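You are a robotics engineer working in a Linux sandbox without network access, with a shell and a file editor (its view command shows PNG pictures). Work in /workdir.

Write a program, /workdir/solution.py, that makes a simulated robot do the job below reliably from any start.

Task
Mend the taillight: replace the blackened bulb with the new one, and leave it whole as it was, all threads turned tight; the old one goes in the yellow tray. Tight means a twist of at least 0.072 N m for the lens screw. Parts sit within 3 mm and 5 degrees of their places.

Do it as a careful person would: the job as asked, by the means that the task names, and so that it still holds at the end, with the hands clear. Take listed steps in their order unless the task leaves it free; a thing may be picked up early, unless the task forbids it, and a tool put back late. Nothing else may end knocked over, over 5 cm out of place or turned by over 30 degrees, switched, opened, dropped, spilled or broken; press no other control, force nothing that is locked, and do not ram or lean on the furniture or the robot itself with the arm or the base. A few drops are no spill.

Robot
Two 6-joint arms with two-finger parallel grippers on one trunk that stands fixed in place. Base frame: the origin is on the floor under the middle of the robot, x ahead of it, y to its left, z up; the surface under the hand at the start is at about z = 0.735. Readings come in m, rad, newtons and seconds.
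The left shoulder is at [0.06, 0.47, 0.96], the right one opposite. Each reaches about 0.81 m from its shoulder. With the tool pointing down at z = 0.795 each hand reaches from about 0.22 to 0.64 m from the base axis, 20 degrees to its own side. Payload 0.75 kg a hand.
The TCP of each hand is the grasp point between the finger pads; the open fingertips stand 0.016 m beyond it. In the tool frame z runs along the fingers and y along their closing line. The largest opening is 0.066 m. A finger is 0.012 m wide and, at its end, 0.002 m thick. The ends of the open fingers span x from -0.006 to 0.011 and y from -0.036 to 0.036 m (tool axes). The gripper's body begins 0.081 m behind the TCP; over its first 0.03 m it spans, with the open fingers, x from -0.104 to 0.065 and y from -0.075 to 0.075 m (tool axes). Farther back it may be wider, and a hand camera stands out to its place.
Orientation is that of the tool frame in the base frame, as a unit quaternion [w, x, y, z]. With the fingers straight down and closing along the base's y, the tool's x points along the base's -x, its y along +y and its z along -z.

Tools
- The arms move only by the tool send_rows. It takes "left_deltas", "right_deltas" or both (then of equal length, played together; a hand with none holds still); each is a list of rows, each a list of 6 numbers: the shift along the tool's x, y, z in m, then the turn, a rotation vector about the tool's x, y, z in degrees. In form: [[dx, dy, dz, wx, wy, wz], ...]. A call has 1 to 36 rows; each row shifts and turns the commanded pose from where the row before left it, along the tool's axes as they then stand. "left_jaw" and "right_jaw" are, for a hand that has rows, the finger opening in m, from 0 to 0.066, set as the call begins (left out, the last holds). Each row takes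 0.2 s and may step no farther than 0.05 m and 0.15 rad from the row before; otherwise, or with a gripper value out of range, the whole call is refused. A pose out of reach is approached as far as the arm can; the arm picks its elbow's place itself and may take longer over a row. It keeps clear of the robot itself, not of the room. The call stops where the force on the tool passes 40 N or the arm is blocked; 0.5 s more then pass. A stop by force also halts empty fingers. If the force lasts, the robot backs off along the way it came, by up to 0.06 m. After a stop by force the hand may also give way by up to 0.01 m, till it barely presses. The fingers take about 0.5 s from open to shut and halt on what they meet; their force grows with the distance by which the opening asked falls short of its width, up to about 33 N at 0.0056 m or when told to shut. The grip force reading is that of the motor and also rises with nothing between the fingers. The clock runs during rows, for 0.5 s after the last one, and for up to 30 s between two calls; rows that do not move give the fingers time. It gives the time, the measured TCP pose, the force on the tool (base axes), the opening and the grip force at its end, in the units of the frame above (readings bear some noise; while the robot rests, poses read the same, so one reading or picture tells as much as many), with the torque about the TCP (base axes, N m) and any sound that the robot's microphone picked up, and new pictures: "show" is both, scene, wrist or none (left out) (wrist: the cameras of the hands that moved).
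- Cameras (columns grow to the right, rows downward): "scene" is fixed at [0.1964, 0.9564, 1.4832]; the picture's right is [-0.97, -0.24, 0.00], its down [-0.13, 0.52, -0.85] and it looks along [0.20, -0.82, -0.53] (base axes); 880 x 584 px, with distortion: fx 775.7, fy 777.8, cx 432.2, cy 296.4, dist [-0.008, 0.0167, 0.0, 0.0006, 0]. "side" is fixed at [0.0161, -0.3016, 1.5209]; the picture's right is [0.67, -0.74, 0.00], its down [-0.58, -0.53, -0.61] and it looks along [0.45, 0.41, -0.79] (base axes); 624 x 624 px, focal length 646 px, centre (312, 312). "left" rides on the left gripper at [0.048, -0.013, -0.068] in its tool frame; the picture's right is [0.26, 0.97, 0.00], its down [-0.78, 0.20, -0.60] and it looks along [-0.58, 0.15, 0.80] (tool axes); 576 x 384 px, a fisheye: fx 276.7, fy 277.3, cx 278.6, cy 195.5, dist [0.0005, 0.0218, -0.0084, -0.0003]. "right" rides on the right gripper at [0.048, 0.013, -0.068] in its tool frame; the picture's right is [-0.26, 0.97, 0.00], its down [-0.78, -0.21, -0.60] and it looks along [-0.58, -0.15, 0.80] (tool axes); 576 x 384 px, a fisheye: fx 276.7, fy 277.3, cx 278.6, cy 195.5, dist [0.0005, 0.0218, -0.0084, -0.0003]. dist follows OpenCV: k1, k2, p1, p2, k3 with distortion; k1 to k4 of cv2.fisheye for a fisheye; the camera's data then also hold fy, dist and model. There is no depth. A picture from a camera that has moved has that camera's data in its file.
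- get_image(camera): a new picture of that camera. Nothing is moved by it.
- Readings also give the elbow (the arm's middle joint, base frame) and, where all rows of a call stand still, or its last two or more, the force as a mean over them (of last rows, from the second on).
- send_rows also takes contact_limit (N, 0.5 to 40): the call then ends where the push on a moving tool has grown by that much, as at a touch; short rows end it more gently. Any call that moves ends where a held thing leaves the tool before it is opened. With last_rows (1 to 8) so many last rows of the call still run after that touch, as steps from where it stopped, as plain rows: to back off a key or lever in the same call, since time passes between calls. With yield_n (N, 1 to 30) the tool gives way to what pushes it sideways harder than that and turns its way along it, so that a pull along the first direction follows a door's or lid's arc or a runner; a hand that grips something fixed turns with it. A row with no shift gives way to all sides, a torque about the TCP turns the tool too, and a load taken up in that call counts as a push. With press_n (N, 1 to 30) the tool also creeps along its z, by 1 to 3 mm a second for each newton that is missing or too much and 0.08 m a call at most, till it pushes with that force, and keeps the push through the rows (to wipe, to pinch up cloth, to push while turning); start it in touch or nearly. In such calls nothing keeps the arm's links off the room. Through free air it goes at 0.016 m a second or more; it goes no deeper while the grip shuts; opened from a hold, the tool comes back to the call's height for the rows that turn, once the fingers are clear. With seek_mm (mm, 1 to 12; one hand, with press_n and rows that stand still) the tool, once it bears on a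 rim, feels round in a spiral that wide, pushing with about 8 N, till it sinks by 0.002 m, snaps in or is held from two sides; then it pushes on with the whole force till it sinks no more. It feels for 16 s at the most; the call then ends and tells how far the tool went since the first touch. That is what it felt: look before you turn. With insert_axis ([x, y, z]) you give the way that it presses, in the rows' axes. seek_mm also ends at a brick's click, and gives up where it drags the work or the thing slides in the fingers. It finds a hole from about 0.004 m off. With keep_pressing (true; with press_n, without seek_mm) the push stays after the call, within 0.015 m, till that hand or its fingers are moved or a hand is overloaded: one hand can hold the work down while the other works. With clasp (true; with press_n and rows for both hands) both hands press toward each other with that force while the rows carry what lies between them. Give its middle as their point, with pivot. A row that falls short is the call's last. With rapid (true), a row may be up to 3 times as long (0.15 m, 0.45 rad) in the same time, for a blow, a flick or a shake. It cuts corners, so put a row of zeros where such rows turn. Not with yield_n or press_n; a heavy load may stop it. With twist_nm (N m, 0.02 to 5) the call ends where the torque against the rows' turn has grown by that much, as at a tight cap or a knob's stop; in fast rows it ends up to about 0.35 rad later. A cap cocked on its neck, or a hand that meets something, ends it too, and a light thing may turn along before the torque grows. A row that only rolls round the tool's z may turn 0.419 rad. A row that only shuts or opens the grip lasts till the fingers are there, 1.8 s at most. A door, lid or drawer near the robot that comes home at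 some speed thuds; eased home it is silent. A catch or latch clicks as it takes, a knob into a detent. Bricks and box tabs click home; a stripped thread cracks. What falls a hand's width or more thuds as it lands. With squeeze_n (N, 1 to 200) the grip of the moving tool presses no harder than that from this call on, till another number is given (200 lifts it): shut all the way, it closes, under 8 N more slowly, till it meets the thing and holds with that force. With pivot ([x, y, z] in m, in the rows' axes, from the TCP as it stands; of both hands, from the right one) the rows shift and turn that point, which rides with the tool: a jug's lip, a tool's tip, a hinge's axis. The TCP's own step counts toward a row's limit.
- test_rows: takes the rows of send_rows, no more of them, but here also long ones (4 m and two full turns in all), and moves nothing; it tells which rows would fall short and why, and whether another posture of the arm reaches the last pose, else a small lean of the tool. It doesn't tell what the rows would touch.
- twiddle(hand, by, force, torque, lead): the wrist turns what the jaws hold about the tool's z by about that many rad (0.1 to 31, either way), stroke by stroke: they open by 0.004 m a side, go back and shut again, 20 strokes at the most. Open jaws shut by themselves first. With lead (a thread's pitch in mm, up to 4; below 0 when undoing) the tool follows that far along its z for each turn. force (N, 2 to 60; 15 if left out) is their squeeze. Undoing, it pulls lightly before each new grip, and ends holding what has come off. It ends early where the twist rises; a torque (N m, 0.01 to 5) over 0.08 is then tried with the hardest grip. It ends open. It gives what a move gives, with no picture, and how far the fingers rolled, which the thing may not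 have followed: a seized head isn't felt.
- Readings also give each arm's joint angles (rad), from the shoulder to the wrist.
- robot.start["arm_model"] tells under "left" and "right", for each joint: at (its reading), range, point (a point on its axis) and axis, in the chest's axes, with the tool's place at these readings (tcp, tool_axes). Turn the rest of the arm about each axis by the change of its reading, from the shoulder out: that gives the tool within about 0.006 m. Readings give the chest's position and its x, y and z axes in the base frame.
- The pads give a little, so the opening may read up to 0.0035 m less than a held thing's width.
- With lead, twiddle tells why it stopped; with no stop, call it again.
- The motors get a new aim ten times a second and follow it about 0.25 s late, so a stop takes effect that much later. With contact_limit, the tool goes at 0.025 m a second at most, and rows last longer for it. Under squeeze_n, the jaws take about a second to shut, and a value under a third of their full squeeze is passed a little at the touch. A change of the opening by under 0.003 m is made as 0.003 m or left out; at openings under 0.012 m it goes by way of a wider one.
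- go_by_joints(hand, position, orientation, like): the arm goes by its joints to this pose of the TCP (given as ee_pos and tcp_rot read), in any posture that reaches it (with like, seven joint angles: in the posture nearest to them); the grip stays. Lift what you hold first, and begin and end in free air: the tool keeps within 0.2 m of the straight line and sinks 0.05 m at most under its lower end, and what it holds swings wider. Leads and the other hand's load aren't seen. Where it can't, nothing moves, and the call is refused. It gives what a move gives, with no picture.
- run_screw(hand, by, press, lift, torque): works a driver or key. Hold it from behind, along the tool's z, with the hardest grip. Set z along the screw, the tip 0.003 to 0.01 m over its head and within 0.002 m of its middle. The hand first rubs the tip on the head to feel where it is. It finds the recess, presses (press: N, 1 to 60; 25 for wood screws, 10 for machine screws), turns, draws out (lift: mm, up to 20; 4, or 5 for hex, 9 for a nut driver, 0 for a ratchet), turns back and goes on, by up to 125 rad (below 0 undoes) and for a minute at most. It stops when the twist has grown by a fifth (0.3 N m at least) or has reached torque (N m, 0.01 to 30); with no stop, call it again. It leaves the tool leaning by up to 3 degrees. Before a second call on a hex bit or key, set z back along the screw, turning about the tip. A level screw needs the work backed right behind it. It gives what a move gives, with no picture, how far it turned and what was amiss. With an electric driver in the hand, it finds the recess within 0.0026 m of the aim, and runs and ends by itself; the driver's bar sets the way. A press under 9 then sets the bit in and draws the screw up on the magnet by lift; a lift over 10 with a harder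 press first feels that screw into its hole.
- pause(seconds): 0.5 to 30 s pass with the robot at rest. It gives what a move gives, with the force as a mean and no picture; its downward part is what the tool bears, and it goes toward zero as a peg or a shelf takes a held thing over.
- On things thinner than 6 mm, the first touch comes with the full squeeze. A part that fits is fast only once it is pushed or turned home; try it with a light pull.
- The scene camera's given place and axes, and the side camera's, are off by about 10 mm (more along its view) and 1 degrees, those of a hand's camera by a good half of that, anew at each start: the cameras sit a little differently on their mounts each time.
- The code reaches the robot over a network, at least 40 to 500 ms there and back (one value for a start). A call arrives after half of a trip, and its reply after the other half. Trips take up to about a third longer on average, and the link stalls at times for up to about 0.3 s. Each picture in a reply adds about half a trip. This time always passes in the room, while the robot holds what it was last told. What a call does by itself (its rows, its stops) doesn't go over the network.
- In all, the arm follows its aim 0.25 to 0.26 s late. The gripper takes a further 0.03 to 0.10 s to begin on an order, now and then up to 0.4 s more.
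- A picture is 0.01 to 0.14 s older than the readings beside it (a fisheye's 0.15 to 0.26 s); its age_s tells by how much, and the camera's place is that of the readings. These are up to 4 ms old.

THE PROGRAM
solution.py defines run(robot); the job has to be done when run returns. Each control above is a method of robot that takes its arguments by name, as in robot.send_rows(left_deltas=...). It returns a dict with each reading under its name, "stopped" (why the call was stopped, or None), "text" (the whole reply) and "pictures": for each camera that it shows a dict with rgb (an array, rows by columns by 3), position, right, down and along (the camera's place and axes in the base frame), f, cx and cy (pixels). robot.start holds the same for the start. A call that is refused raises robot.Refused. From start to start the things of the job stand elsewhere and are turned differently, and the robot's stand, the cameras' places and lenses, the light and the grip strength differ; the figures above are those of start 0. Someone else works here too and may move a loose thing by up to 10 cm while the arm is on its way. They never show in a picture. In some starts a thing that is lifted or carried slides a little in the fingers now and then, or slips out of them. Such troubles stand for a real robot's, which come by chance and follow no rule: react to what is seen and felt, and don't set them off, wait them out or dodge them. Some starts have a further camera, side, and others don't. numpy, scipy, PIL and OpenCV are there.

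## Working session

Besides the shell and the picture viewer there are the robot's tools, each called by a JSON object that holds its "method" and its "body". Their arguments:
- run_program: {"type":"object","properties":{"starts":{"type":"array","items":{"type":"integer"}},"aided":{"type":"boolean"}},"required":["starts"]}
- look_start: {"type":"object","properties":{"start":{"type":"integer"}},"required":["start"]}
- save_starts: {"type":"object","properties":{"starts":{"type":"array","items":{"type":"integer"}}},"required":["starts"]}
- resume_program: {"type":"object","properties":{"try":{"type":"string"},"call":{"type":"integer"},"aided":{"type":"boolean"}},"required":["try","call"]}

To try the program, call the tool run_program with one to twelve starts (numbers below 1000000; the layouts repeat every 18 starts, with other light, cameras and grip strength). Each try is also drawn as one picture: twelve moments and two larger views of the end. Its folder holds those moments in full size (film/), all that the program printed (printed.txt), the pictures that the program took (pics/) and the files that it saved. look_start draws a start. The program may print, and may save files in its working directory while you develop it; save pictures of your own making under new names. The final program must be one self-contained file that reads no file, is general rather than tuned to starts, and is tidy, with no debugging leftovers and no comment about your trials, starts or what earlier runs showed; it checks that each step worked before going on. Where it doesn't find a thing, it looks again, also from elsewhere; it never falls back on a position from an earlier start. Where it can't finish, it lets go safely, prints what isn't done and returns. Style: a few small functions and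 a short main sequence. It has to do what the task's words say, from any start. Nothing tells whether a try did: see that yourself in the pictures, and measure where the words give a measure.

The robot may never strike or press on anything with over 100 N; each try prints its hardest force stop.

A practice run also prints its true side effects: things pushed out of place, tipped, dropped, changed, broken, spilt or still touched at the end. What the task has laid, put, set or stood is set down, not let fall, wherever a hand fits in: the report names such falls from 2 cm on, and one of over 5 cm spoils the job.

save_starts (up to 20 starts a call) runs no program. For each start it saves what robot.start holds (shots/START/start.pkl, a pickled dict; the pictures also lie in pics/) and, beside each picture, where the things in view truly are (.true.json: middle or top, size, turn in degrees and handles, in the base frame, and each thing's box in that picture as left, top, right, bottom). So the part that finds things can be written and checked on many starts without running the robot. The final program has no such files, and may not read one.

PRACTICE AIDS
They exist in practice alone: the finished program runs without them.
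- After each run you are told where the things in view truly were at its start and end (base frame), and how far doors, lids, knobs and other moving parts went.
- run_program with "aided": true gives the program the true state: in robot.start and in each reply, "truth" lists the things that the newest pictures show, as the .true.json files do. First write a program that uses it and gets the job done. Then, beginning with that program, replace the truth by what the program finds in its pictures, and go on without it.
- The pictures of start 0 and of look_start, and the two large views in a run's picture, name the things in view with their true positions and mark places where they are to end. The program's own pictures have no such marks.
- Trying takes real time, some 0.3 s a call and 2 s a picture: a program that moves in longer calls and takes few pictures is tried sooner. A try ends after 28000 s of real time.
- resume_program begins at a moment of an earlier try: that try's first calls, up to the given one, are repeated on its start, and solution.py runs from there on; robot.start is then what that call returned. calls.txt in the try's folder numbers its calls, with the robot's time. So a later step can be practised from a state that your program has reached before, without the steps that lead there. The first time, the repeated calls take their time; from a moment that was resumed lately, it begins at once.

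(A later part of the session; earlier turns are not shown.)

{"method": "run_program", "body": {"starts": [1,2,3,5,7,9,11,13,14,15,16,17], "aided": true}}

```text
start 1: the program ran to its end; ended at 139 s after 91 calls; force stops 0; side effects: none; picture: runs/035_start1/film.png
truly, at the start (base frame, m): taillight body middle [0.406, 0.06, 0.767], turned -76.0 degrees; red tail lens middle [0.413, 0.061, 0.773], turned -76.0 degrees; new bulb middle [0.348, -0.147, 0.754], turned 75.0 degrees; lens screw middle [0.402, 0.106, 0.787], turned -76.0 degrees; lens screw middle [0.423, 0.017, 0.787], turned -76.0 degrees; yellow tray top [0.425, 0.221, 0.749], turned -90.0 degrees; yellow tray middle [0.425, 0.221, 0.76], turned -90.0 degrees; orange cross screwdriver middle [0.272, -0.118, 0.76], turned -90.0 degrees; taillight parts board middle [0.364, 0.022, 0.746], turned -90.0 degrees; taillight leaflet middle [0.719, 0.061, 0.868], turned -101.0 degrees; orange work shirt middle [0.589, 0.495, 0.781], its own corners (two of the hem, then the upper outer ends) [[0.549, 0.535, 0.737], [0.483, 0.46, 0.737], [0.605, 0.435, 0.736], [0.513, 0.601, 0.736]], the middle of its top edge [0.59, 0.497, 0.737], 12% lying open
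truly, at the end (base frame, m): taillight body middle [0.406, 0.06, 0.767], turned -76.0 degrees; red tail lens middle [0.413, 0.061, 0.773], turned -76.0 degrees; new bulb middle [0.348, -0.147, 0.754], turned 75.0 degrees; lens screw middle [0.402, 0.106, 0.787], turned -76.0 degrees; lens screw middle [0.423, 0.017, 0.787], turned -76.0 degrees; yellow tray top [0.425, 0.221, 0.749], turned -90.0 degrees; yellow tray middle [0.425, 0.221, 0.76], turned -90.0 degrees; taillight parts board middle [0.364, 0.022, 0.746], turned -90.0 degrees; orange cross screwdriver middle [0.272, -0.118, 0.76], turned -90.0 degrees; taillight leaflet middle [0.719, 0.061, 0.868], turned -101.0 degrees; yellow patch lead middle [0.514, -0.515, 0.737]; orange work shirt middle [0.589, 0.495, 0.781], its own corners (two of the hem, then the upper outer ends) [[0.549, 0.535, 0.737], [0.483, 0.46, 0.737], [0.605, 0.435, 0.736], [0.513, 0.601, 0.736]], the middle of its top edge [0.59, 0.497, 0.737], 12% lying open
 r t 2.2 [ 0.2184 -0.3803  0.9989] w 0.02 F [2.6 2.8 2.8] Mz -0.04 gap 0.0661 0.0  
[-0.0051 -0.0136  0.0024  0.002  -0.0063 -0.0061]
TROUBLE the left arm's pictures do not agree

start 2: the program ran to its end; ended at 117 s after 85 calls; force stops 0; side effects: none; picture: runs/035_start2/film.png
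truly, at the start (base frame, m): taillight body middle [0.388, 0.045, 0.767], turned -93.0 degrees; red tail lens middle [0.394, 0.045, 0.773], turned -93.0 degrees; new bulb middle [0.412, -0.094, 0.754], turned 89.0 degrees; lens screw middle [0.397, 0.091, 0.787], turned -93.0 degrees; lens screw middle [0.392, -0.001, 0.787], turned -93.0 degrees; yellow tray top [0.395, 0.22, 0.749], turned -90.0 degrees; yellow tray middle [0.395, 0.22, 0.76], turned -90.0 degrees; orange cross screwdriver middle [0.245, -0.12, 0.76], turned -90.0 degrees; taillight parts board middle [0.335, 0.02, 0.746], turned -90.0 degrees; taillight leaflet middle [0.679, 0.027, 0.868], turned -78.0 degrees
truly, at the end (base frame, m): taillight body middle [0.388, 0.045, 0.767], turned -93.0 degrees; red tail lens middle [0.394, 0.045, 0.773], turned -93.0 degrees; new bulb middle [0.412, -0.094, 0.754], turned 89.0 degrees; lens screw middle [0.397, 0.091, 0.787], turned -93.0 degrees; lens screw middle [0.392, -0.001, 0.787], turned -93.0 degrees; yellow tray top [0.395, 0.22, 0.749], turned -90.0 degrees; taillight parts board middle [0.335, 0.02, 0.746], turned -90.0 degrees; orange cross screwdriver middle [0.245, -0.12, 0.76], turned -90.0 degrees; taillight leaflet middle [0.679, 0.027, 0.868], turned -78.0 degrees; yellow tray middle [0.395, 0.22, 0.76], turned -90.0 degrees; yellow plug middle [0.559, -0.429, 0.741], turned -90.0 degrees; yellow patch lead middle [0.464, -0.465, 0.737]; orange work shirt middle [0.539, 0.545, 0.781], its own corners (two of the hem, then the upper outer ends) [[0.499, 0.585, 0.737], [0.433, 0.51, 0.737], [0.555, 0.485, 0.736], [0.463, 0.651, 0.736]], the middle of its top edge [0.54, 0.547, 0.737], 12% lying open; yellow plug middle [0.559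, -0.501, 0.741], turned -90.0 degrees
 r t 2.3 [ 0.2187 -0.3802  0.999 ] w 0.01 F [3.4 2.3 2.6] Mz -0.03 gap 0.0659 0.1  
[-0.0023 -0.0131  0.0025  0.     -0.0047 -0.0013]
calibrate left 0.9068 [-1.7575 -5.0131 -1.8756] [-0.     -0.167   0.0124 -1.2093 -1.1802  0.1384] [0.7551 0.6156 0.5505 0.7318 0.3588 1.755  0.5674] [0.3959 0.041 ] -93.6206
 l t 44.1 [0.362  0.068  0.8823] w 0.01 F [-4.1  5.1  0.1] Mz 0.01 gap 0.0654 0.0  
calibrate right 0.9865 [-3.9081  2.4908  1.0752] [ 0.      0.0852 -0.3124  1.2922  3.4836  0.4166] [0.2689 1.0316 0.4703 0.6141 0.3879 0.8428] [0.3793 0.0506] -92.077

start 3: the program ran to its end; ended at 138 s after 85 calls; force stops 0; side effects: none; picture: runs/035_start3/film.png
truly, at the start (base frame, m): taillight body middle [0.426, -0.105, 0.767], turned -90.0 degrees; red tail lens middle [0.432, -0.105, 0.773], turned -90.0 degrees; new bulb middle [0.323, -0.318, 0.754], turned -138.0 degrees; lens screw middle [0.433, -0.059, 0.787], turned -90.0 degrees; lens screw middle [0.432, -0.151, 0.787], turned -90.0 degrees; yellow tray top [0.44, 0.052, 0.749], turned -91.0 degrees; yellow tray middle [0.44, 0.052, 0.76], turned -91.0 degrees; orange cross screwdriver middle [0.284, -0.284, 0.76], turned -91.0 degrees; taillight parts board middle [0.376, -0.146, 0.746], turned -91.0 degrees; taillight leaflet middle [0.693, -0.102, 0.868], turned -84.0 degrees; orange work shirt middle [0.589, 0.345, 0.781], its own corners (two of the hem, then the upper outer ends) [[0.549, 0.385, 0.737], [0.483, 0.31, 0.737], [0.605, 0.285, 0.736], [0.513, 0.451, 0.736]], the middle of its top edge [0.59, 0.347, 0.737], 12% lying open
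truly, at the end (base frame, m): taillight body middle [0.426, -0.105, 0.767], turned -90.0 degrees; red tail lens middle [0.432, -0.105, 0.773], turned -90.0 degrees; new bulb middle [0.323, -0.318, 0.754], turned -138.0 degrees; lens screw middle [0.433, -0.059, 0.787], turned -90.0 degrees; lens screw middle [0.432, -0.151, 0.787], turned -90.0 degrees; yellow tray top [0.44, 0.052, 0.749], turned -91.0 degrees; orange cross screwdriver middle [0.284, -0.284, 0.76], turned -91.0 degrees; taillight parts board middle [0.376, -0.146, 0.746], turned -91.0 degrees; yellow tray middle [0.44, 0.052, 0.76], turned -91.0 degrees; yellow patch lead middle [0.514, -0.665, 0.737]; taillight leaflet middle [0.693, -0.102, 0.868], turned -84.0 degrees; orange work shirt middle [0.589, 0.345, 0.781], its own corners (two of the hem, then the upper outer ends) [[0.549, 0.385, 0.737], [0.483, 0.31, 0.737], [0.605, 0.285, 0.736], [0.513, 0.451, 0.736]], the middle of its top edge [0.59, 0.347, 0.737], 12% lying open; yellow plug middle [0.609, -0.629, 0.741], turned -90.0 degrees
 r t 1.7 [ 0.2189 -0.3808  0.9984] w 0.02 F [3.1 2.7 2.2] Mz 0.01 gap 0.066 0.1  
[-0.0011 -0.013   0.0004  0.002  -0.0028 -0.0041]
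calibrate left 0.9474 [ 5.0865 -1.1005  0.0375] [-0.      0.0124 -0.0204 -0.1477 -0.8797  4.6876] [0.3732 1.0333 0.42   0.967  0.2837 0.7664] [ 0.4347 -0.1056] -89.6316
 l t 51.0 [ 0.4107 -0.0685  0.8787] w 0.00 F [ 0.8 -2.9  1. ] Mz 0.01 gap 0.0656 0.1  
calibrate right 0.9291 [ 1.3782  4.5265 -1.7689] [ 0.     -0.1752 -0.1333  1.6166  3.8799 -2.4042] [0.477  0.4919 0.3796 0.5323 0.1115] [ 0.4182 -0.0998] -89.8676

start 5: the program ran to its end; ended at 133 s after 97 calls; force stops 0; side effects: none; picture: runs/035_start5/film.png
truly, at the start (base frame, m): taillight body middle [0.315, -0.043, 0.767], turned -74.0 degrees; red tail lens middle [0.322, -0.041, 0.773], turned -74.0 degrees; new bulb middle [0.467, -0.231, 0.759], turned -157.0 degrees; lens screw middle [0.309, 0.003, 0.787], turned -74.0 degrees; lens screw middle [0.334, -0.085, 0.787], turned -74.0 degrees; yellow tray top [0.43, 0.099, 0.749], turned -84.0 degrees; yellow tray middle [0.43, 0.099, 0.76], turned -84.0 degrees; orange cross screwdriver middle [0.313, -0.253, 0.76], turned -84.0 degrees; taillight parts board middle [0.389, -0.105, 0.746], turned -84.0 degrees; taillight leaflet middle [0.723, -0.157, 0.868], turned -82.0 degrees; orange work shirt middle [0.589, 0.395, 0.781], its own corners (two of the hem, then the upper outer ends) [[0.549, 0.435, 0.737], [0.483, 0.36, 0.737], [0.605, 0.335, 0.736], [0.513, 0.501, 0.736]], the middle of its top edge [0.59, 0.397, 0.737], 12% lying open
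truly, at the end (base frame, m): taillight body middle [0.315, -0.043, 0.767], turned -74.0 degrees; red tail lens middle [0.322, -0.041, 0.773], turned -74.0 degrees; new bulb middle [0.467, -0.231, 0.759], turned -157.0 degrees; lens screw middle [0.309, 0.003, 0.787], turned -74.0 degrees; lens screw middle [0.334, -0.085, 0.787], turned -74.0 degrees; yellow tray top [0.43, 0.099, 0.749], turned -84.0 degrees; orange cross screwdriver middle [0.313, -0.253, 0.76], turned -84.0 degrees; taillight parts board middle [0.389, -0.105, 0.746], turned -84.0 degrees; taillight leaflet middle [0.723, -0.157, 0.868], turned -82.0 degrees; yellow tray middle [0.43, 0.099, 0.76], turned -84.0 degrees; yellow plug middle [0.609, -0.579, 0.741], turned -90.0 degrees; yellow patch lead middle [0.514, -0.615, 0.737]; orange work shirt middle [0.589, 0.395, 0.781], its own corners (two of the hem, then the upper outer ends) [[0.549, 0.435, 0.737], [0.483, 0.36, 0.737], [0.605, 0.335, 0.736], [0.513, 0.501, 0.736]], the middle of its top edge [0.59, 0.397, 0.737], 12% lying open
 r t 1.6 [ 0.2183 -0.3798  0.9991] w 0.02 F [2.  2.5 2.8] Mz 0.0 gap 0.066 0.1  
[-0.0056 -0.0123  0.0023 -0.     -0.0054 -0.0046]
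calibrate left 0.9608 [-3.5729 -1.6999  0.0696] [ 0.     -0.3507 -0.1062 -1.6867 -1.8348  0.283 ] [0.5859 0.4217 0.347  1.2419 0.3202 0.4857 0.3257] [ 0.325  -0.0438] -73.6411
 l t 61.8 [0.2956 0.0036 0.8865] w -0.00 F [-3.5  6.9  1.2] Mz -0.01 gap 0.0655 0.1  
calibrate right 0.9565 [ 9.811   4.0495 -3.9224] [-0.     -0.1049 -0.0954  2.3133  0.9624 -0.6702] [0.8756 0.5882 0.5353 1.1518 0.1386 0.3909] [ 0.3138 -0.0327] -72.4729

start 7: the program ran to its end; ended at 122 s after 91 calls; force stops 0; side effects: none; picture: runs/035_start7/film.png
truly, at the start (base frame, m): taillight body middle [0.414, -0.076, 0.767], turned -125.0 degrees; red tail lens middle [0.419, -0.08, 0.773], turned -125.0 degrees; new bulb middle [0.434, -0.193, 0.754], turned -108.0 degrees; lens screw middle [0.446, -0.042, 0.787], turned -125.0 degrees; lens screw middle [0.393, -0.118, 0.787], turned -125.0 degrees; yellow tray top [0.427, 0.134, 0.749], turned -86.0 degrees; orange cross screwdriver middle [0.298, -0.214, 0.76], turned -86.0 degrees; yellow tray middle [0.427, 0.134, 0.76], turned -86.0 degrees; taillight parts board middle [0.379, -0.069, 0.746], turned -86.0 degrees; yellow patch lead middle [0.514, -0.515, 0.737]; yellow plug middle [0.609, -0.479, 0.741], turned -90.0 degrees; yellow plug middle [0.609, -0.551, 0.741], turned -90.0 degrees
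truly, at the end (base frame, m): taillight body middle [0.414, -0.076, 0.767], turned -125.0 degrees; red tail lens middle [0.419, -0.08, 0.773], turned -125.0 degrees; new bulb middle [0.434, -0.193, 0.754], turned -108.0 degrees; lens screw middle [0.446, -0.042, 0.787], turned -125.0 degrees; lens screw middle [0.393, -0.118, 0.787], turned -125.0 degrees; yellow tray top [0.427, 0.134, 0.749], turned -86.0 degrees; orange cross screwdriver middle [0.298, -0.214, 0.76], turned -86.0 degrees; taillight parts board middle [0.379, -0.069, 0.746], turned -86.0 degrees; yellow tray middle [0.427, 0.134, 0.76], turned -86.0 degrees; yellow patch lead middle [0.514, -0.515, 0.737]; yellow plug middle [0.609, -0.479, 0.741], turned -90.0 degrees; taillight leaflet middle [0.738, 0.076, 0.868], turned -79.0 degrees; yellow plug middle [0.609, -0.551, 0.741], turned -90.0 degrees; orange work shirt middle [0.589, 0.495, 0.781], its own corners (two of the hem, then the upper outer ends) [[0.549, 0.535, 0.737], [0.483, 0.46, 0.737], [0.605, 0.435, 0.736], [0.513, 0.601, 0.736]], the middle of its top edge [0.59, 0.497, 0.737], 12% lying open
 r t 1.6 [ 0.2188 -0.3809  0.9993] w 0.02 F [3.9 2.1 3.3] Mz 0.02 gap 0.066 0.1  
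[ 0.0033 -0.0104  0.002  -0.002  -0.005  -0.0037]
calibrate left 0.9662 [-1.9033  6.4737  0.237 ] [ 0.      0.2156 -0.0116 -0.0613 -0.2978 -0.9688] [0.9906 0.2587 0.4325 0.463  0.3968 1.42   0.7727] [ 0.4188 -0.0819] -126.0474
 l t 49.4 [ 0.3843 -0.0363  0.8767] w 0.00 F [-5.3  9.4 -0.3] Mz 0.01 gap 0.0656 0.0  
calibrate right 0.978 [-6.3984 -1.1411 10.5513] [-0.      0.1706  0.2874 -4.0763 -0.0983 -0.7382] [1.0772 0.4479 0.267  0.409  0.6011] [ 0.426  -0.0908] -126.4208

start 9: the program ran to its end; ended at 122 s after 86 calls; force stops 0; side effects: none; picture: runs/035_start9/film.png
truly, at the start (base frame, m): taillight body middle [0.395, -0.048, 0.767], turned -87.0 degrees; red tail lens middle [0.402, -0.047, 0.773], turned -87.0 degrees; new bulb middle [0.444, -0.183, 0.754], turned -88.0 degrees; lens screw middle [0.399, -0.001, 0.787], turned -87.0 degrees; lens screw middle [0.404, -0.093, 0.787], turned -87.0 degrees; yellow tray top [0.39, 0.113, 0.749], turned -90.0 degrees; yellow tray middle [0.39, 0.113, 0.76], turned -90.0 degrees; orange cross screwdriver middle [0.237, -0.226, 0.76], turned -90.0 degrees; taillight parts board middle [0.329, -0.087, 0.746], turned -90.0 degrees; yellow plug middle [0.559, -0.529, 0.741], turned -90.0 degrees; taillight leaflet middle [0.68, -0.001, 0.868], turned -90.0 degrees; yellow patch lead middle [0.464, -0.565, 0.737]; yellow plug middle [0.559, -0.601, 0.741], turned -90.0 degrees
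truly, at the end (base frame, m): taillight body middle [0.395, -0.048, 0.767], turned -87.0 degrees; red tail lens middle [0.402, -0.047, 0.773], turned -87.0 degrees; new bulb middle [0.444, -0.183, 0.754], turned -88.0 degrees; lens screw middle [0.399, -0.001, 0.787], turned -87.0 degrees; lens screw middle [0.404, -0.093, 0.787], turned -87.0 degrees; yellow tray top [0.39, 0.113, 0.749], turned -90.0 degrees; taillight parts board middle [0.329, -0.087, 0.746], turned -90.0 degrees; orange cross screwdriver middle [0.237, -0.226, 0.76], turned -90.0 degrees; taillight leaflet middle [0.68, -0.001, 0.868], turned -90.0 degrees; yellow tray middle [0.39, 0.113, 0.76], turned -90.0 degrees; yellow plug middle [0.559, -0.529, 0.741], turned -90.0 degrees; orange work shirt middle [0.539, 0.445, 0.781], its own corners (two of the hem, then the upper outer ends) [[0.499, 0.485, 0.737], [0.433, 0.411, 0.737], [0.555, 0.385, 0.736], [0.463, 0.552, 0.736]], the middle of its top edge [0.54, 0.447, 0.737], 12% lying open; yellow patch lead middle [0.464, -0.565, 0.737]; yellow plug middle [0.559, -0.601, 0.741], turned -90.0 degrees
 r t 1.8 [ 0.2192 -0.3803  0.9984] w 0.01 F [3.4 3.2 2. ] Mz -0.02 gap 0.0659 0.1  
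[-0.0009 -0.0155  0.0021 -0.     -0.003   0.0021]
calibrate left 0.9747 [0.3317 3.6267 3.915 ] [ 0.     -0.3586 -0.0098 -4.8048 -1.111   3.0071] [0.6803 0.4431 0.794  1.6638 0.1919] [ 0.3915 -0.0625] -90.6775
 l t 46.2 [ 0.3709 -0.0137  0.8838] w 0.01 F [-4.9  8.7  0.2] Mz 0.0 gap 0.0655 0.0  
calibrate right 0.9775 [-1.2341  2.3883 -4.0942] [-0.     -0.0503 -0.1026  1.3255  0.4153  1.4763] [0.8433 0.5034 0.3873 0.8824 0.2452 0.3662] [ 0.3975 -0.0446] -86.2282

start 11: the program ran to its end; ended at 160 s after 85 calls; force stops 0; side effects: none; picture: runs/035_start11/film.png
truly, at the start (base frame, m): taillight body middle [0.358, -0.022, 0.767], turned -68.0 degrees; red tail lens middle [0.364, -0.02, 0.773], turned -68.0 degrees; new bulb middle [0.265, -0.055, 0.754], turned -92.0 degrees; lens screw middle [0.347, 0.023, 0.787], turned -68.0 degrees; lens screw middle [0.381, -0.063, 0.787], turned -68.0 degrees; yellow tray top [0.39, 0.152, 0.749], turned -93.0 degrees; yellow tray middle [0.39, 0.152, 0.76], turned -93.0 degrees; orange cross screwdriver middle [0.224, -0.181, 0.76], turned -93.0 degrees; taillight parts board middle [0.321, -0.045, 0.746], turned -93.0 degrees; taillight leaflet middle [0.672, -0.089, 0.868], turned -99.0 degrees; orange work shirt middle [0.539, 0.445, 0.781], its own corners (two of the hem, then the upper outer ends) [[0.499, 0.485, 0.737], [0.433, 0.41, 0.737], [0.555, 0.385, 0.736], [0.463, 0.551, 0.736]], the middle of its top edge [0.54, 0.447, 0.737], 12% lying open
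truly, at the end (base frame, m): taillight body middle [0.358, -0.022, 0.767], turned -68.0 degrees; red tail lens middle [0.364, -0.02, 0.773], turned -68.0 degrees; new bulb middle [0.265, -0.055, 0.754], turned -92.0 degrees; lens screw middle [0.347, 0.023, 0.787], turned -68.0 degrees; lens screw middle [0.381, -0.063, 0.787], turned -68.0 degrees; yellow tray top [0.39, 0.152, 0.749], turned -93.0 degrees; taillight parts board middle [0.321, -0.045, 0.746], turned -93.0 degrees; orange cross screwdriver middle [0.224, -0.181, 0.76], turned -93.0 degrees; yellow tray middle [0.39, 0.152, 0.76], turned -93.0 degrees; orange work shirt middle [0.539, 0.445, 0.781], its own corners (two of the hem, then the upper outer ends) [[0.499, 0.485, 0.737], [0.433, 0.41, 0.737], [0.555, 0.385, 0.736], [0.463, 0.551, 0.736]], the middle of its top edge [0.54, 0.447, 0.737], 12% lying open; taillight leaflet middle [0.672, -0.089, 0.868], turned -99.0 degrees
 r t 2.0 [ 0.218 -0.38   0.999] w 0.02 F [3.  2.2 2.2] Mz -0.04 gap 0.066 0.1  
[-0.0051 -0.0066 -0.0016  0.     -0.0013 -0.0061]
calibrate left 0.9662 [ 0.5863 -0.966  -5.8712] [ 0.      0.0186  0.1834  0.7098 -0.6377  1.5699] [0.3957 0.8605 0.821  0.7156 0.5685 0.5526 0.4845] [ 0.3672 -0.0174] -68.2435
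 l t 58.2 [0.3405 0.0227 0.8792] w 0.01 F [-4.   6.1 -1. ] Mz 0.0 gap 0.0657 0.0  
calibrate right 0.9775 [0.6097 1.9607 1.0347] [ 0.      0.1294  0.1975 -0.9286 -0.2267 -2.5903] [0.2424 0.465  0.4946 1.1744 0.4749 0.5428] [ 0.3653 -0.021 ] -69.2186

start 13: the program ran to its end; ended at 173 s after 111 calls; force stops 0; side effects: none; picture: runs/035_start13/film.png
truly, at the start (base frame, m): taillight body middle [0.383, 0.029, 0.767], turned -73.0 degrees; red tail lens middle [0.389, 0.031, 0.773], turned -73.0 degrees; new bulb middle [0.563, -0.096, 0.754], turned 5.0 degrees; lens screw middle [0.375, 0.075, 0.787], turned -73.0 degrees; lens screw middle [0.402, -0.013, 0.787], turned -73.0 degrees; yellow tray top [0.474, 0.186, 0.749], turned -84.0 degrees; orange cross screwdriver middle [0.36, -0.168, 0.76], turned -84.0 degrees; taillight parts board middle [0.435, -0.019, 0.746], turned -84.0 degrees; yellow tray middle [0.474, 0.186, 0.76], turned -84.0 degrees
truly, at the end (base frame, m): taillight body middle [0.383, 0.029, 0.767], turned -73.0 degrees; red tail lens middle [0.389, 0.031, 0.773], turned -73.0 degrees; new bulb middle [0.563, -0.096, 0.754], turned 5.0 degrees; lens screw middle [0.375, 0.075, 0.787], turned -73.0 degrees; lens screw middle [0.402, -0.013, 0.787], turned -73.0 degrees; yellow tray top [0.474, 0.186, 0.749], turned -84.0 degrees; taillight parts board middle [0.435, -0.019, 0.746], turned -84.0 degrees; orange cross screwdriver middle [0.36, -0.168, 0.76], turned -84.0 degrees; taillight leaflet middle [0.779, 0.036, 0.868], turned -88.0 degrees; yellow tray middle [0.474, 0.186, 0.76], turned -84.0 degrees; yellow plug middle [0.659, -0.429, 0.741], turned -90.0 degrees; yellow patch lead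 middle [0.564, -0.465, 0.737]; yellow plug middle [0.659, -0.501, 0.741], turned -90.0 degrees
 r t 1.8 [ 0.219  -0.38    0.9983] w 0.02 F [2.8 2.4 1.9] Mz -0.01 gap 0.066 0.0  
[-0.0051 -0.0139  0.0007  0.002  -0.0012 -0.0041]
calibrate left 0.973 [-0.612  -0.131  12.8605] [ 0.      0.2279  0.0515  1.3724  0.8773 -4.6495] [0.1167 0.2658 0.688  0.3452 0.3274] [0.388  0.0336] -71.8771
 l t 90.6 [0.3464 0.0794 0.8759] w 0.00 F [-3.5  5.   1.2] Mz 0.02 gap 0.0657 0.0  
calibrate right 0.9535 [ 1.1803 -4.4507 -1.8956] [ 0.     -0.0456  0.0903 -1.4715  2.7448  1.4156] [0.9416 0.2607 0.227  1.0056 0.7119 1.3387] [0.3848 0.0296] -72.3405

start 14: the program ran to its end; ended at 140 s after 84 calls; force stops 0; side effects: none; picture: runs/035_start14/film.png
truly, at the start (base frame, m): taillight body middle [0.322, 0.07, 0.767], turned -133.0 degrees; red tail lens middle [0.327, 0.066, 0.773], turned -133.0 degrees; new bulb middle [0.445, -0.13, 0.754], turned 13.0 degrees; lens screw middle [0.359, 0.099, 0.787], turned -133.0 degrees; lens screw middle [0.295, 0.032, 0.787], turned -133.0 degrees; yellow tray top [0.442, 0.22, 0.749], turned -89.0 degrees; yellow tray middle [0.442, 0.22, 0.76], turned -89.0 degrees; orange cross screwdriver middle [0.298, -0.122, 0.76], turned -89.0 degrees; taillight parts board middle [0.385, 0.019, 0.746], turned -89.0 degrees; orange work shirt middle [0.589, 0.545, 0.781], its own corners (two of the hem, then the upper outer ends) [[0.549, 0.585, 0.737], [0.483, 0.51, 0.737], [0.605, 0.485, 0.736], [0.513, 0.651, 0.736]], the middle of its top edge [0.59, 0.547, 0.737], 12% lying open; taillight leaflet middle [0.699, -0.006, 0.868], turned -74.0 degrees
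truly, at the end (base frame, m): taillight body middle [0.322, 0.07, 0.767], turned -133.0 degrees; red tail lens middle [0.327, 0.066, 0.773], turned -133.0 degrees; new bulb middle [0.445, -0.13, 0.754], turned 13.0 degrees; lens screw middle [0.359, 0.099, 0.787], turned -133.0 degrees; lens screw middle [0.295, 0.032, 0.787], turned -133.0 degrees; yellow tray top [0.442, 0.22, 0.749], turned -89.0 degrees; orange cross screwdriver middle [0.298, -0.122, 0.76], turned -89.0 degrees; taillight parts board middle [0.385, 0.019, 0.746], turned -89.0 degrees; taillight leaflet middle [0.699, -0.006, 0.868], turned -74.0 degrees; yellow tray middle [0.442, 0.22, 0.76], turned -89.0 degrees; yellow patch lead middle [0.514, -0.465, 0.737]; yellow plug middle [0.609, -0.429, 0.741], turned -90.0 degrees; yellow plug middle [0.609, -0.501, 0.741], turned -90.0 degrees
 r t 2.1 [ 0.2178 -0.3813  0.9982] w 0.01 F [3.  2.4 2.4] Mz 0.0 gap 0.0659 0.0  
[ 0.0025 -0.0079 -0.0033 -0.002  -0.0032 -0.0005]
calibrate left 0.9066 [-5.3857 -0.2318  5.7708] [ 0.      0.1383 -0.171  -0.427  -0.8291 -0.4655] [0.4896 0.7298 0.5477 0.3282 0.2194 0.7148 0.803  0.2299] [0.3296 0.0645] -134.2428
 l t 51.7 [0.2946 0.1121 0.8805] w -0.00 F [-2.4  3.5  1.1] Mz 0.03 gap 0.0659 0.0  
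calibrate right 0.9705 [ 2.9646  0.9068 -2.8203] [-0.      0.4365 -0.5329 -2.0881 -1.2826 -1.1312] [ 0.3644  0.5794  0.1993  0.4296  0.0648  0.4697 13.1539  0.6695] [0.3385 0.0611] -133.9828

start 15: the program ran to its end; ended at 115 s after 85 calls; force stops 0; side effects: none; picture: runs/035_start15/film.png
truly, at the start (base frame, m): taillight body middle [0.388, -0.032, 0.767], turned -67.0 degrees; red tail lens middle [0.394, -0.03, 0.773], turned -67.0 degrees; new bulb middle [0.297, -0.137, 0.754], turned 112.0 degrees; lens screw middle [0.376, 0.012, 0.787], turned -67.0 degrees; lens screw middle [0.412, -0.072, 0.787], turned -67.0 degrees; yellow tray top [0.378, 0.132, 0.749], turned 56.0 degrees; yellow tray middle [0.378, 0.132, 0.76], turned 56.0 degrees; orange cross screwdriver middle [0.236, -0.13, 0.76], turned -96.0 degrees; taillight parts board middle [0.339, 0.0, 0.746], turned -96.0 degrees; taillight leaflet middle [0.672, 0.041, 0.868], turned -96.0 degrees; orange work shirt middle [0.539, 0.495, 0.781], its own corners (two of the hem, then the upper outer ends) [[0.499, 0.535, 0.737], [0.433, 0.46, 0.737], [0.555, 0.435, 0.736], [0.463, 0.601, 0.736]], the middle of its top edge [0.54, 0.497, 0.737], 12% lying open
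truly, at the end (base frame, m): taillight body middle [0.388, -0.032, 0.767], turned -67.0 degrees; red tail lens middle [0.394, -0.03, 0.773], turned -67.0 degrees; new bulb middle [0.297, -0.137, 0.754], turned 112.0 degrees; lens screw middle [0.376, 0.012, 0.787], turned -67.0 degrees; lens screw middle [0.412, -0.072, 0.787], turned -67.0 degrees; yellow tray top [0.378, 0.132, 0.749], turned 56.0 degrees; orange cross screwdriver middle [0.236, -0.13, 0.76], turned -96.0 degrees; taillight parts board middle [0.339, 0.0, 0.746], turned -96.0 degrees; yellow tray middle [0.378, 0.132, 0.76], turned 56.0 degrees; orange work shirt middle [0.539, 0.495, 0.781], its own corners (two of the hem, then the upper outer ends) [[0.499, 0.535, 0.737], [0.433, 0.46, 0.737], [0.555, 0.435, 0.736], [0.463, 0.601, 0.736]], the middle of its top edge [0.54, 0.497, 0.737], 12% lying open; taillight leaflet middle [0.672, 0.041, 0.868], turned -96.0 degrees; yellow patch lead middle [0.464, -0.515, 0.737]; yellow plug middle [0.559, -0.479, 0.741], turned -90.0 degrees
 r t 1.9 [ 0.2184 -0.3805  0.9983] w 0.02 F [2.6 2.  1.4] Mz 0.0 gap 0.066 0.1  
[-0.0043 -0.0141  0.0008  0.002  -0.0051 -0.0033]
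calibrate left 0.9662 [2.2185 6.5779 4.0718] [-0.      0.0063 -0.1684 -0.5621 -0.5382  1.3579] [0.2593 0.6493 0.7019 0.3752 0.1808 0.3436 0.9869] [ 0.3945 -0.0325] -67.3293
 l t 44.5 [0.3571 0.0127 0.8813] w -0.00 F [-4.1  6.8  1.1] Mz 0.06 gap 0.0655 0.0  
calibrate right 0.9595 [-1.1558 -3.2898 12.6715] [-0.     -0.3466  0.1828  2.2032  1.1086 -0.7966] [0.3076 0.4112 0.2131 1.2309 0.1809] [ 0.3842 -0.0247] -65.5682

start 16: the program ran to its end; ended at 166 s after 92 calls; force stops 0; side effects: none; picture: runs/035_start16/film.png
truly, at the start (base frame, m): taillight body middle [0.328, 0.012, 0.767], turned -88.0 degrees; red tail lens middle [0.334, 0.012, 0.773], turned -88.0 degrees; new bulb middle [0.489, -0.167, 0.754], turned 31.0 degrees; lens screw middle [0.332, 0.058, 0.787], turned -88.0 degrees; lens screw middle [0.336, -0.034, 0.787], turned -88.0 degrees; yellow tray top [0.425, 0.113, 0.749], turned -86.0 degrees; orange cross screwdriver middle [0.3, -0.237, 0.76], turned -86.0 degrees; taillight parts board middle [0.379, -0.091, 0.746], turned -86.0 degrees; yellow tray middle [0.425, 0.113, 0.76], turned -86.0 degrees; taillight leaflet middle [0.727, -0.099, 0.868], turned -88.0 degrees
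truly, at the end (base frame, m): taillight body middle [0.328, 0.012, 0.767], turned -88.0 degrees; red tail lens middle [0.334, 0.012, 0.773], turned -88.0 degrees; new bulb middle [0.489, -0.167, 0.754], turned 31.0 degrees; lens screw middle [0.332, 0.058, 0.787], turned -88.0 degrees; lens screw middle [0.336, -0.034, 0.787], turned -88.0 degrees; yellow tray top [0.425, 0.113, 0.749], turned -86.0 degrees; taillight parts board middle [0.379, -0.091, 0.746], turned -86.0 degrees; orange cross screwdriver middle [0.3, -0.237, 0.76], turned -86.0 degrees; taillight leaflet middle [0.727, -0.099, 0.868], turned -88.0 degrees; yellow tray middle [0.425, 0.113, 0.76], turned -86.0 degrees; yellow plug middle [0.609, -0.529, 0.741], turned -90.0 degrees; yellow patch lead middle [0.514, -0.565, 0.737]; orange work shirt middle [0.589, 0.445, 0.781], its own corners (two of the hem, then the upper outer ends) [[0.549, 0.485, 0.737], [0.483, 0.41, 0.737], [0.605, 0.385, 0.736], [0.513, 0.551, 0.736]], the middle of its top edge [0.59, 0.447, 0.737], 12% lying open
 r t 1.9 [ 0.2188 -0.3801  0.9991] w 0.02 F [3.8 2.  3. ] Mz 0.0 gap 0.0659 0.1  
[-0.0026 -0.0088  0.0003 -0.     -0.0009 -0.0046]
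calibrate left 0.955 [-6.1903  2.1441  2.8515] [-0.     -0.1305  0.3725 -3.1908 -0.4046  1.0045] [0.3022 0.2061 0.9575 0.6274 0.213  0.8303] [0.3246 0.0047] -89.3035
 l t 70.7 [0.2933 0.0599 0.8804] w 0.01 F [-3.3  5.1 -0.1] Mz 0.02 gap 0.0659 0.1  
calibrate right 0.9797 [ 2.2388  4.0071 -2.0939] [-0.     -0.3613  0.0594 -2.6339 -1.6368  2.1999] [0.1944 0.7957 0.9228 0.2465 0.3888 0.2607 0.5572] [0.3474 0.0048] -88.7684

start 17: the program ran to its end; ended at 127 s after 86 calls; force stops 0; side effects: none; picture: runs/035_start17/film.png
truly, at the start (base frame, m): taillight body middle [0.482, -0.084, 0.767], turned -84.0 degrees; red tail lens middle [0.489, -0.083, 0.773], turned -84.0 degrees; new bulb middle [0.467, -0.23, 0.754], turned 58.0 degrees; lens screw middle [0.484, -0.037, 0.787], turned -84.0 degrees; lens screw middle [0.494, -0.129, 0.787], turned -84.0 degrees; yellow tray top [0.49, 0.074, 0.749], turned -90.0 degrees; orange cross screwdriver middle [0.338, -0.265, 0.76], turned -90.0 degrees; taillight parts board middle [0.429, -0.125, 0.746], turned -90.0 degrees; yellow tray middle [0.49, 0.074, 0.76], turned -90.0 degrees; taillight leaflet middle [0.758, -0.009, 0.868], turned -96.0 degrees
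truly, at the end (base frame, m): taillight body middle [0.482, -0.084, 0.767], turned -84.0 degrees; red tail lens middle [0.489, -0.083, 0.773], turned -84.0 degrees; new bulb middle [0.467, -0.23, 0.754], turned 58.0 degrees; lens screw middle [0.484, -0.037, 0.787], turned -84.0 degrees; lens screw middle [0.494, -0.129, 0.787], turned -84.0 degrees; yellow tray top [0.49, 0.074, 0.749], turned -90.0 degrees; orange cross screwdriver middle [0.338, -0.265, 0.76], turned -90.0 degrees; taillight parts board middle [0.429, -0.125, 0.746], turned -90.0 degrees; yellow tray middle [0.49, 0.074, 0.76], turned -90.0 degrees; taillight leaflet middle [0.758, -0.009, 0.868], turned -96.0 degrees; yellow patch lead middle [0.564, -0.565, 0.737]; yellow plug middle [0.659, -0.529, 0.741], turned -90.0 degrees
 r t 1.8 [ 0.2182 -0.3806  0.9984] w 0.02 F [2.9 2.7 2.2] Mz -0.02 gap 0.0659 0.0  
[-0.0041 -0.0126  0.0001  0.002  -0.0049 -0.0061]
calibrate left 0.9338 [ 2.5394 -2.2922 -1.9477] [ 0.      0.2222 -0.0375 -0.1678 -1.934   1.6385] [0.2783 0.4425 0.807  0.7693 0.5287 0.657  0.675 ] [ 0.4941 -0.0853] -83.091
 l t 47.0 [ 0.4562 -0.0436  0.8732] w -0.00 F [-6.5  8.5 -0.7] Mz -0.02 gap 0.0654 0.1  
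calibrate right 0.979 [-3.7124 -2.032   4.0289] [-0.     -0.0009  0.0672 -2.5672 -0.87    0.6425] [0.2919 1.0173 0.2135 0.5226 0.2146 0.3221] [ 0.497 -0.091] -84.2085
```

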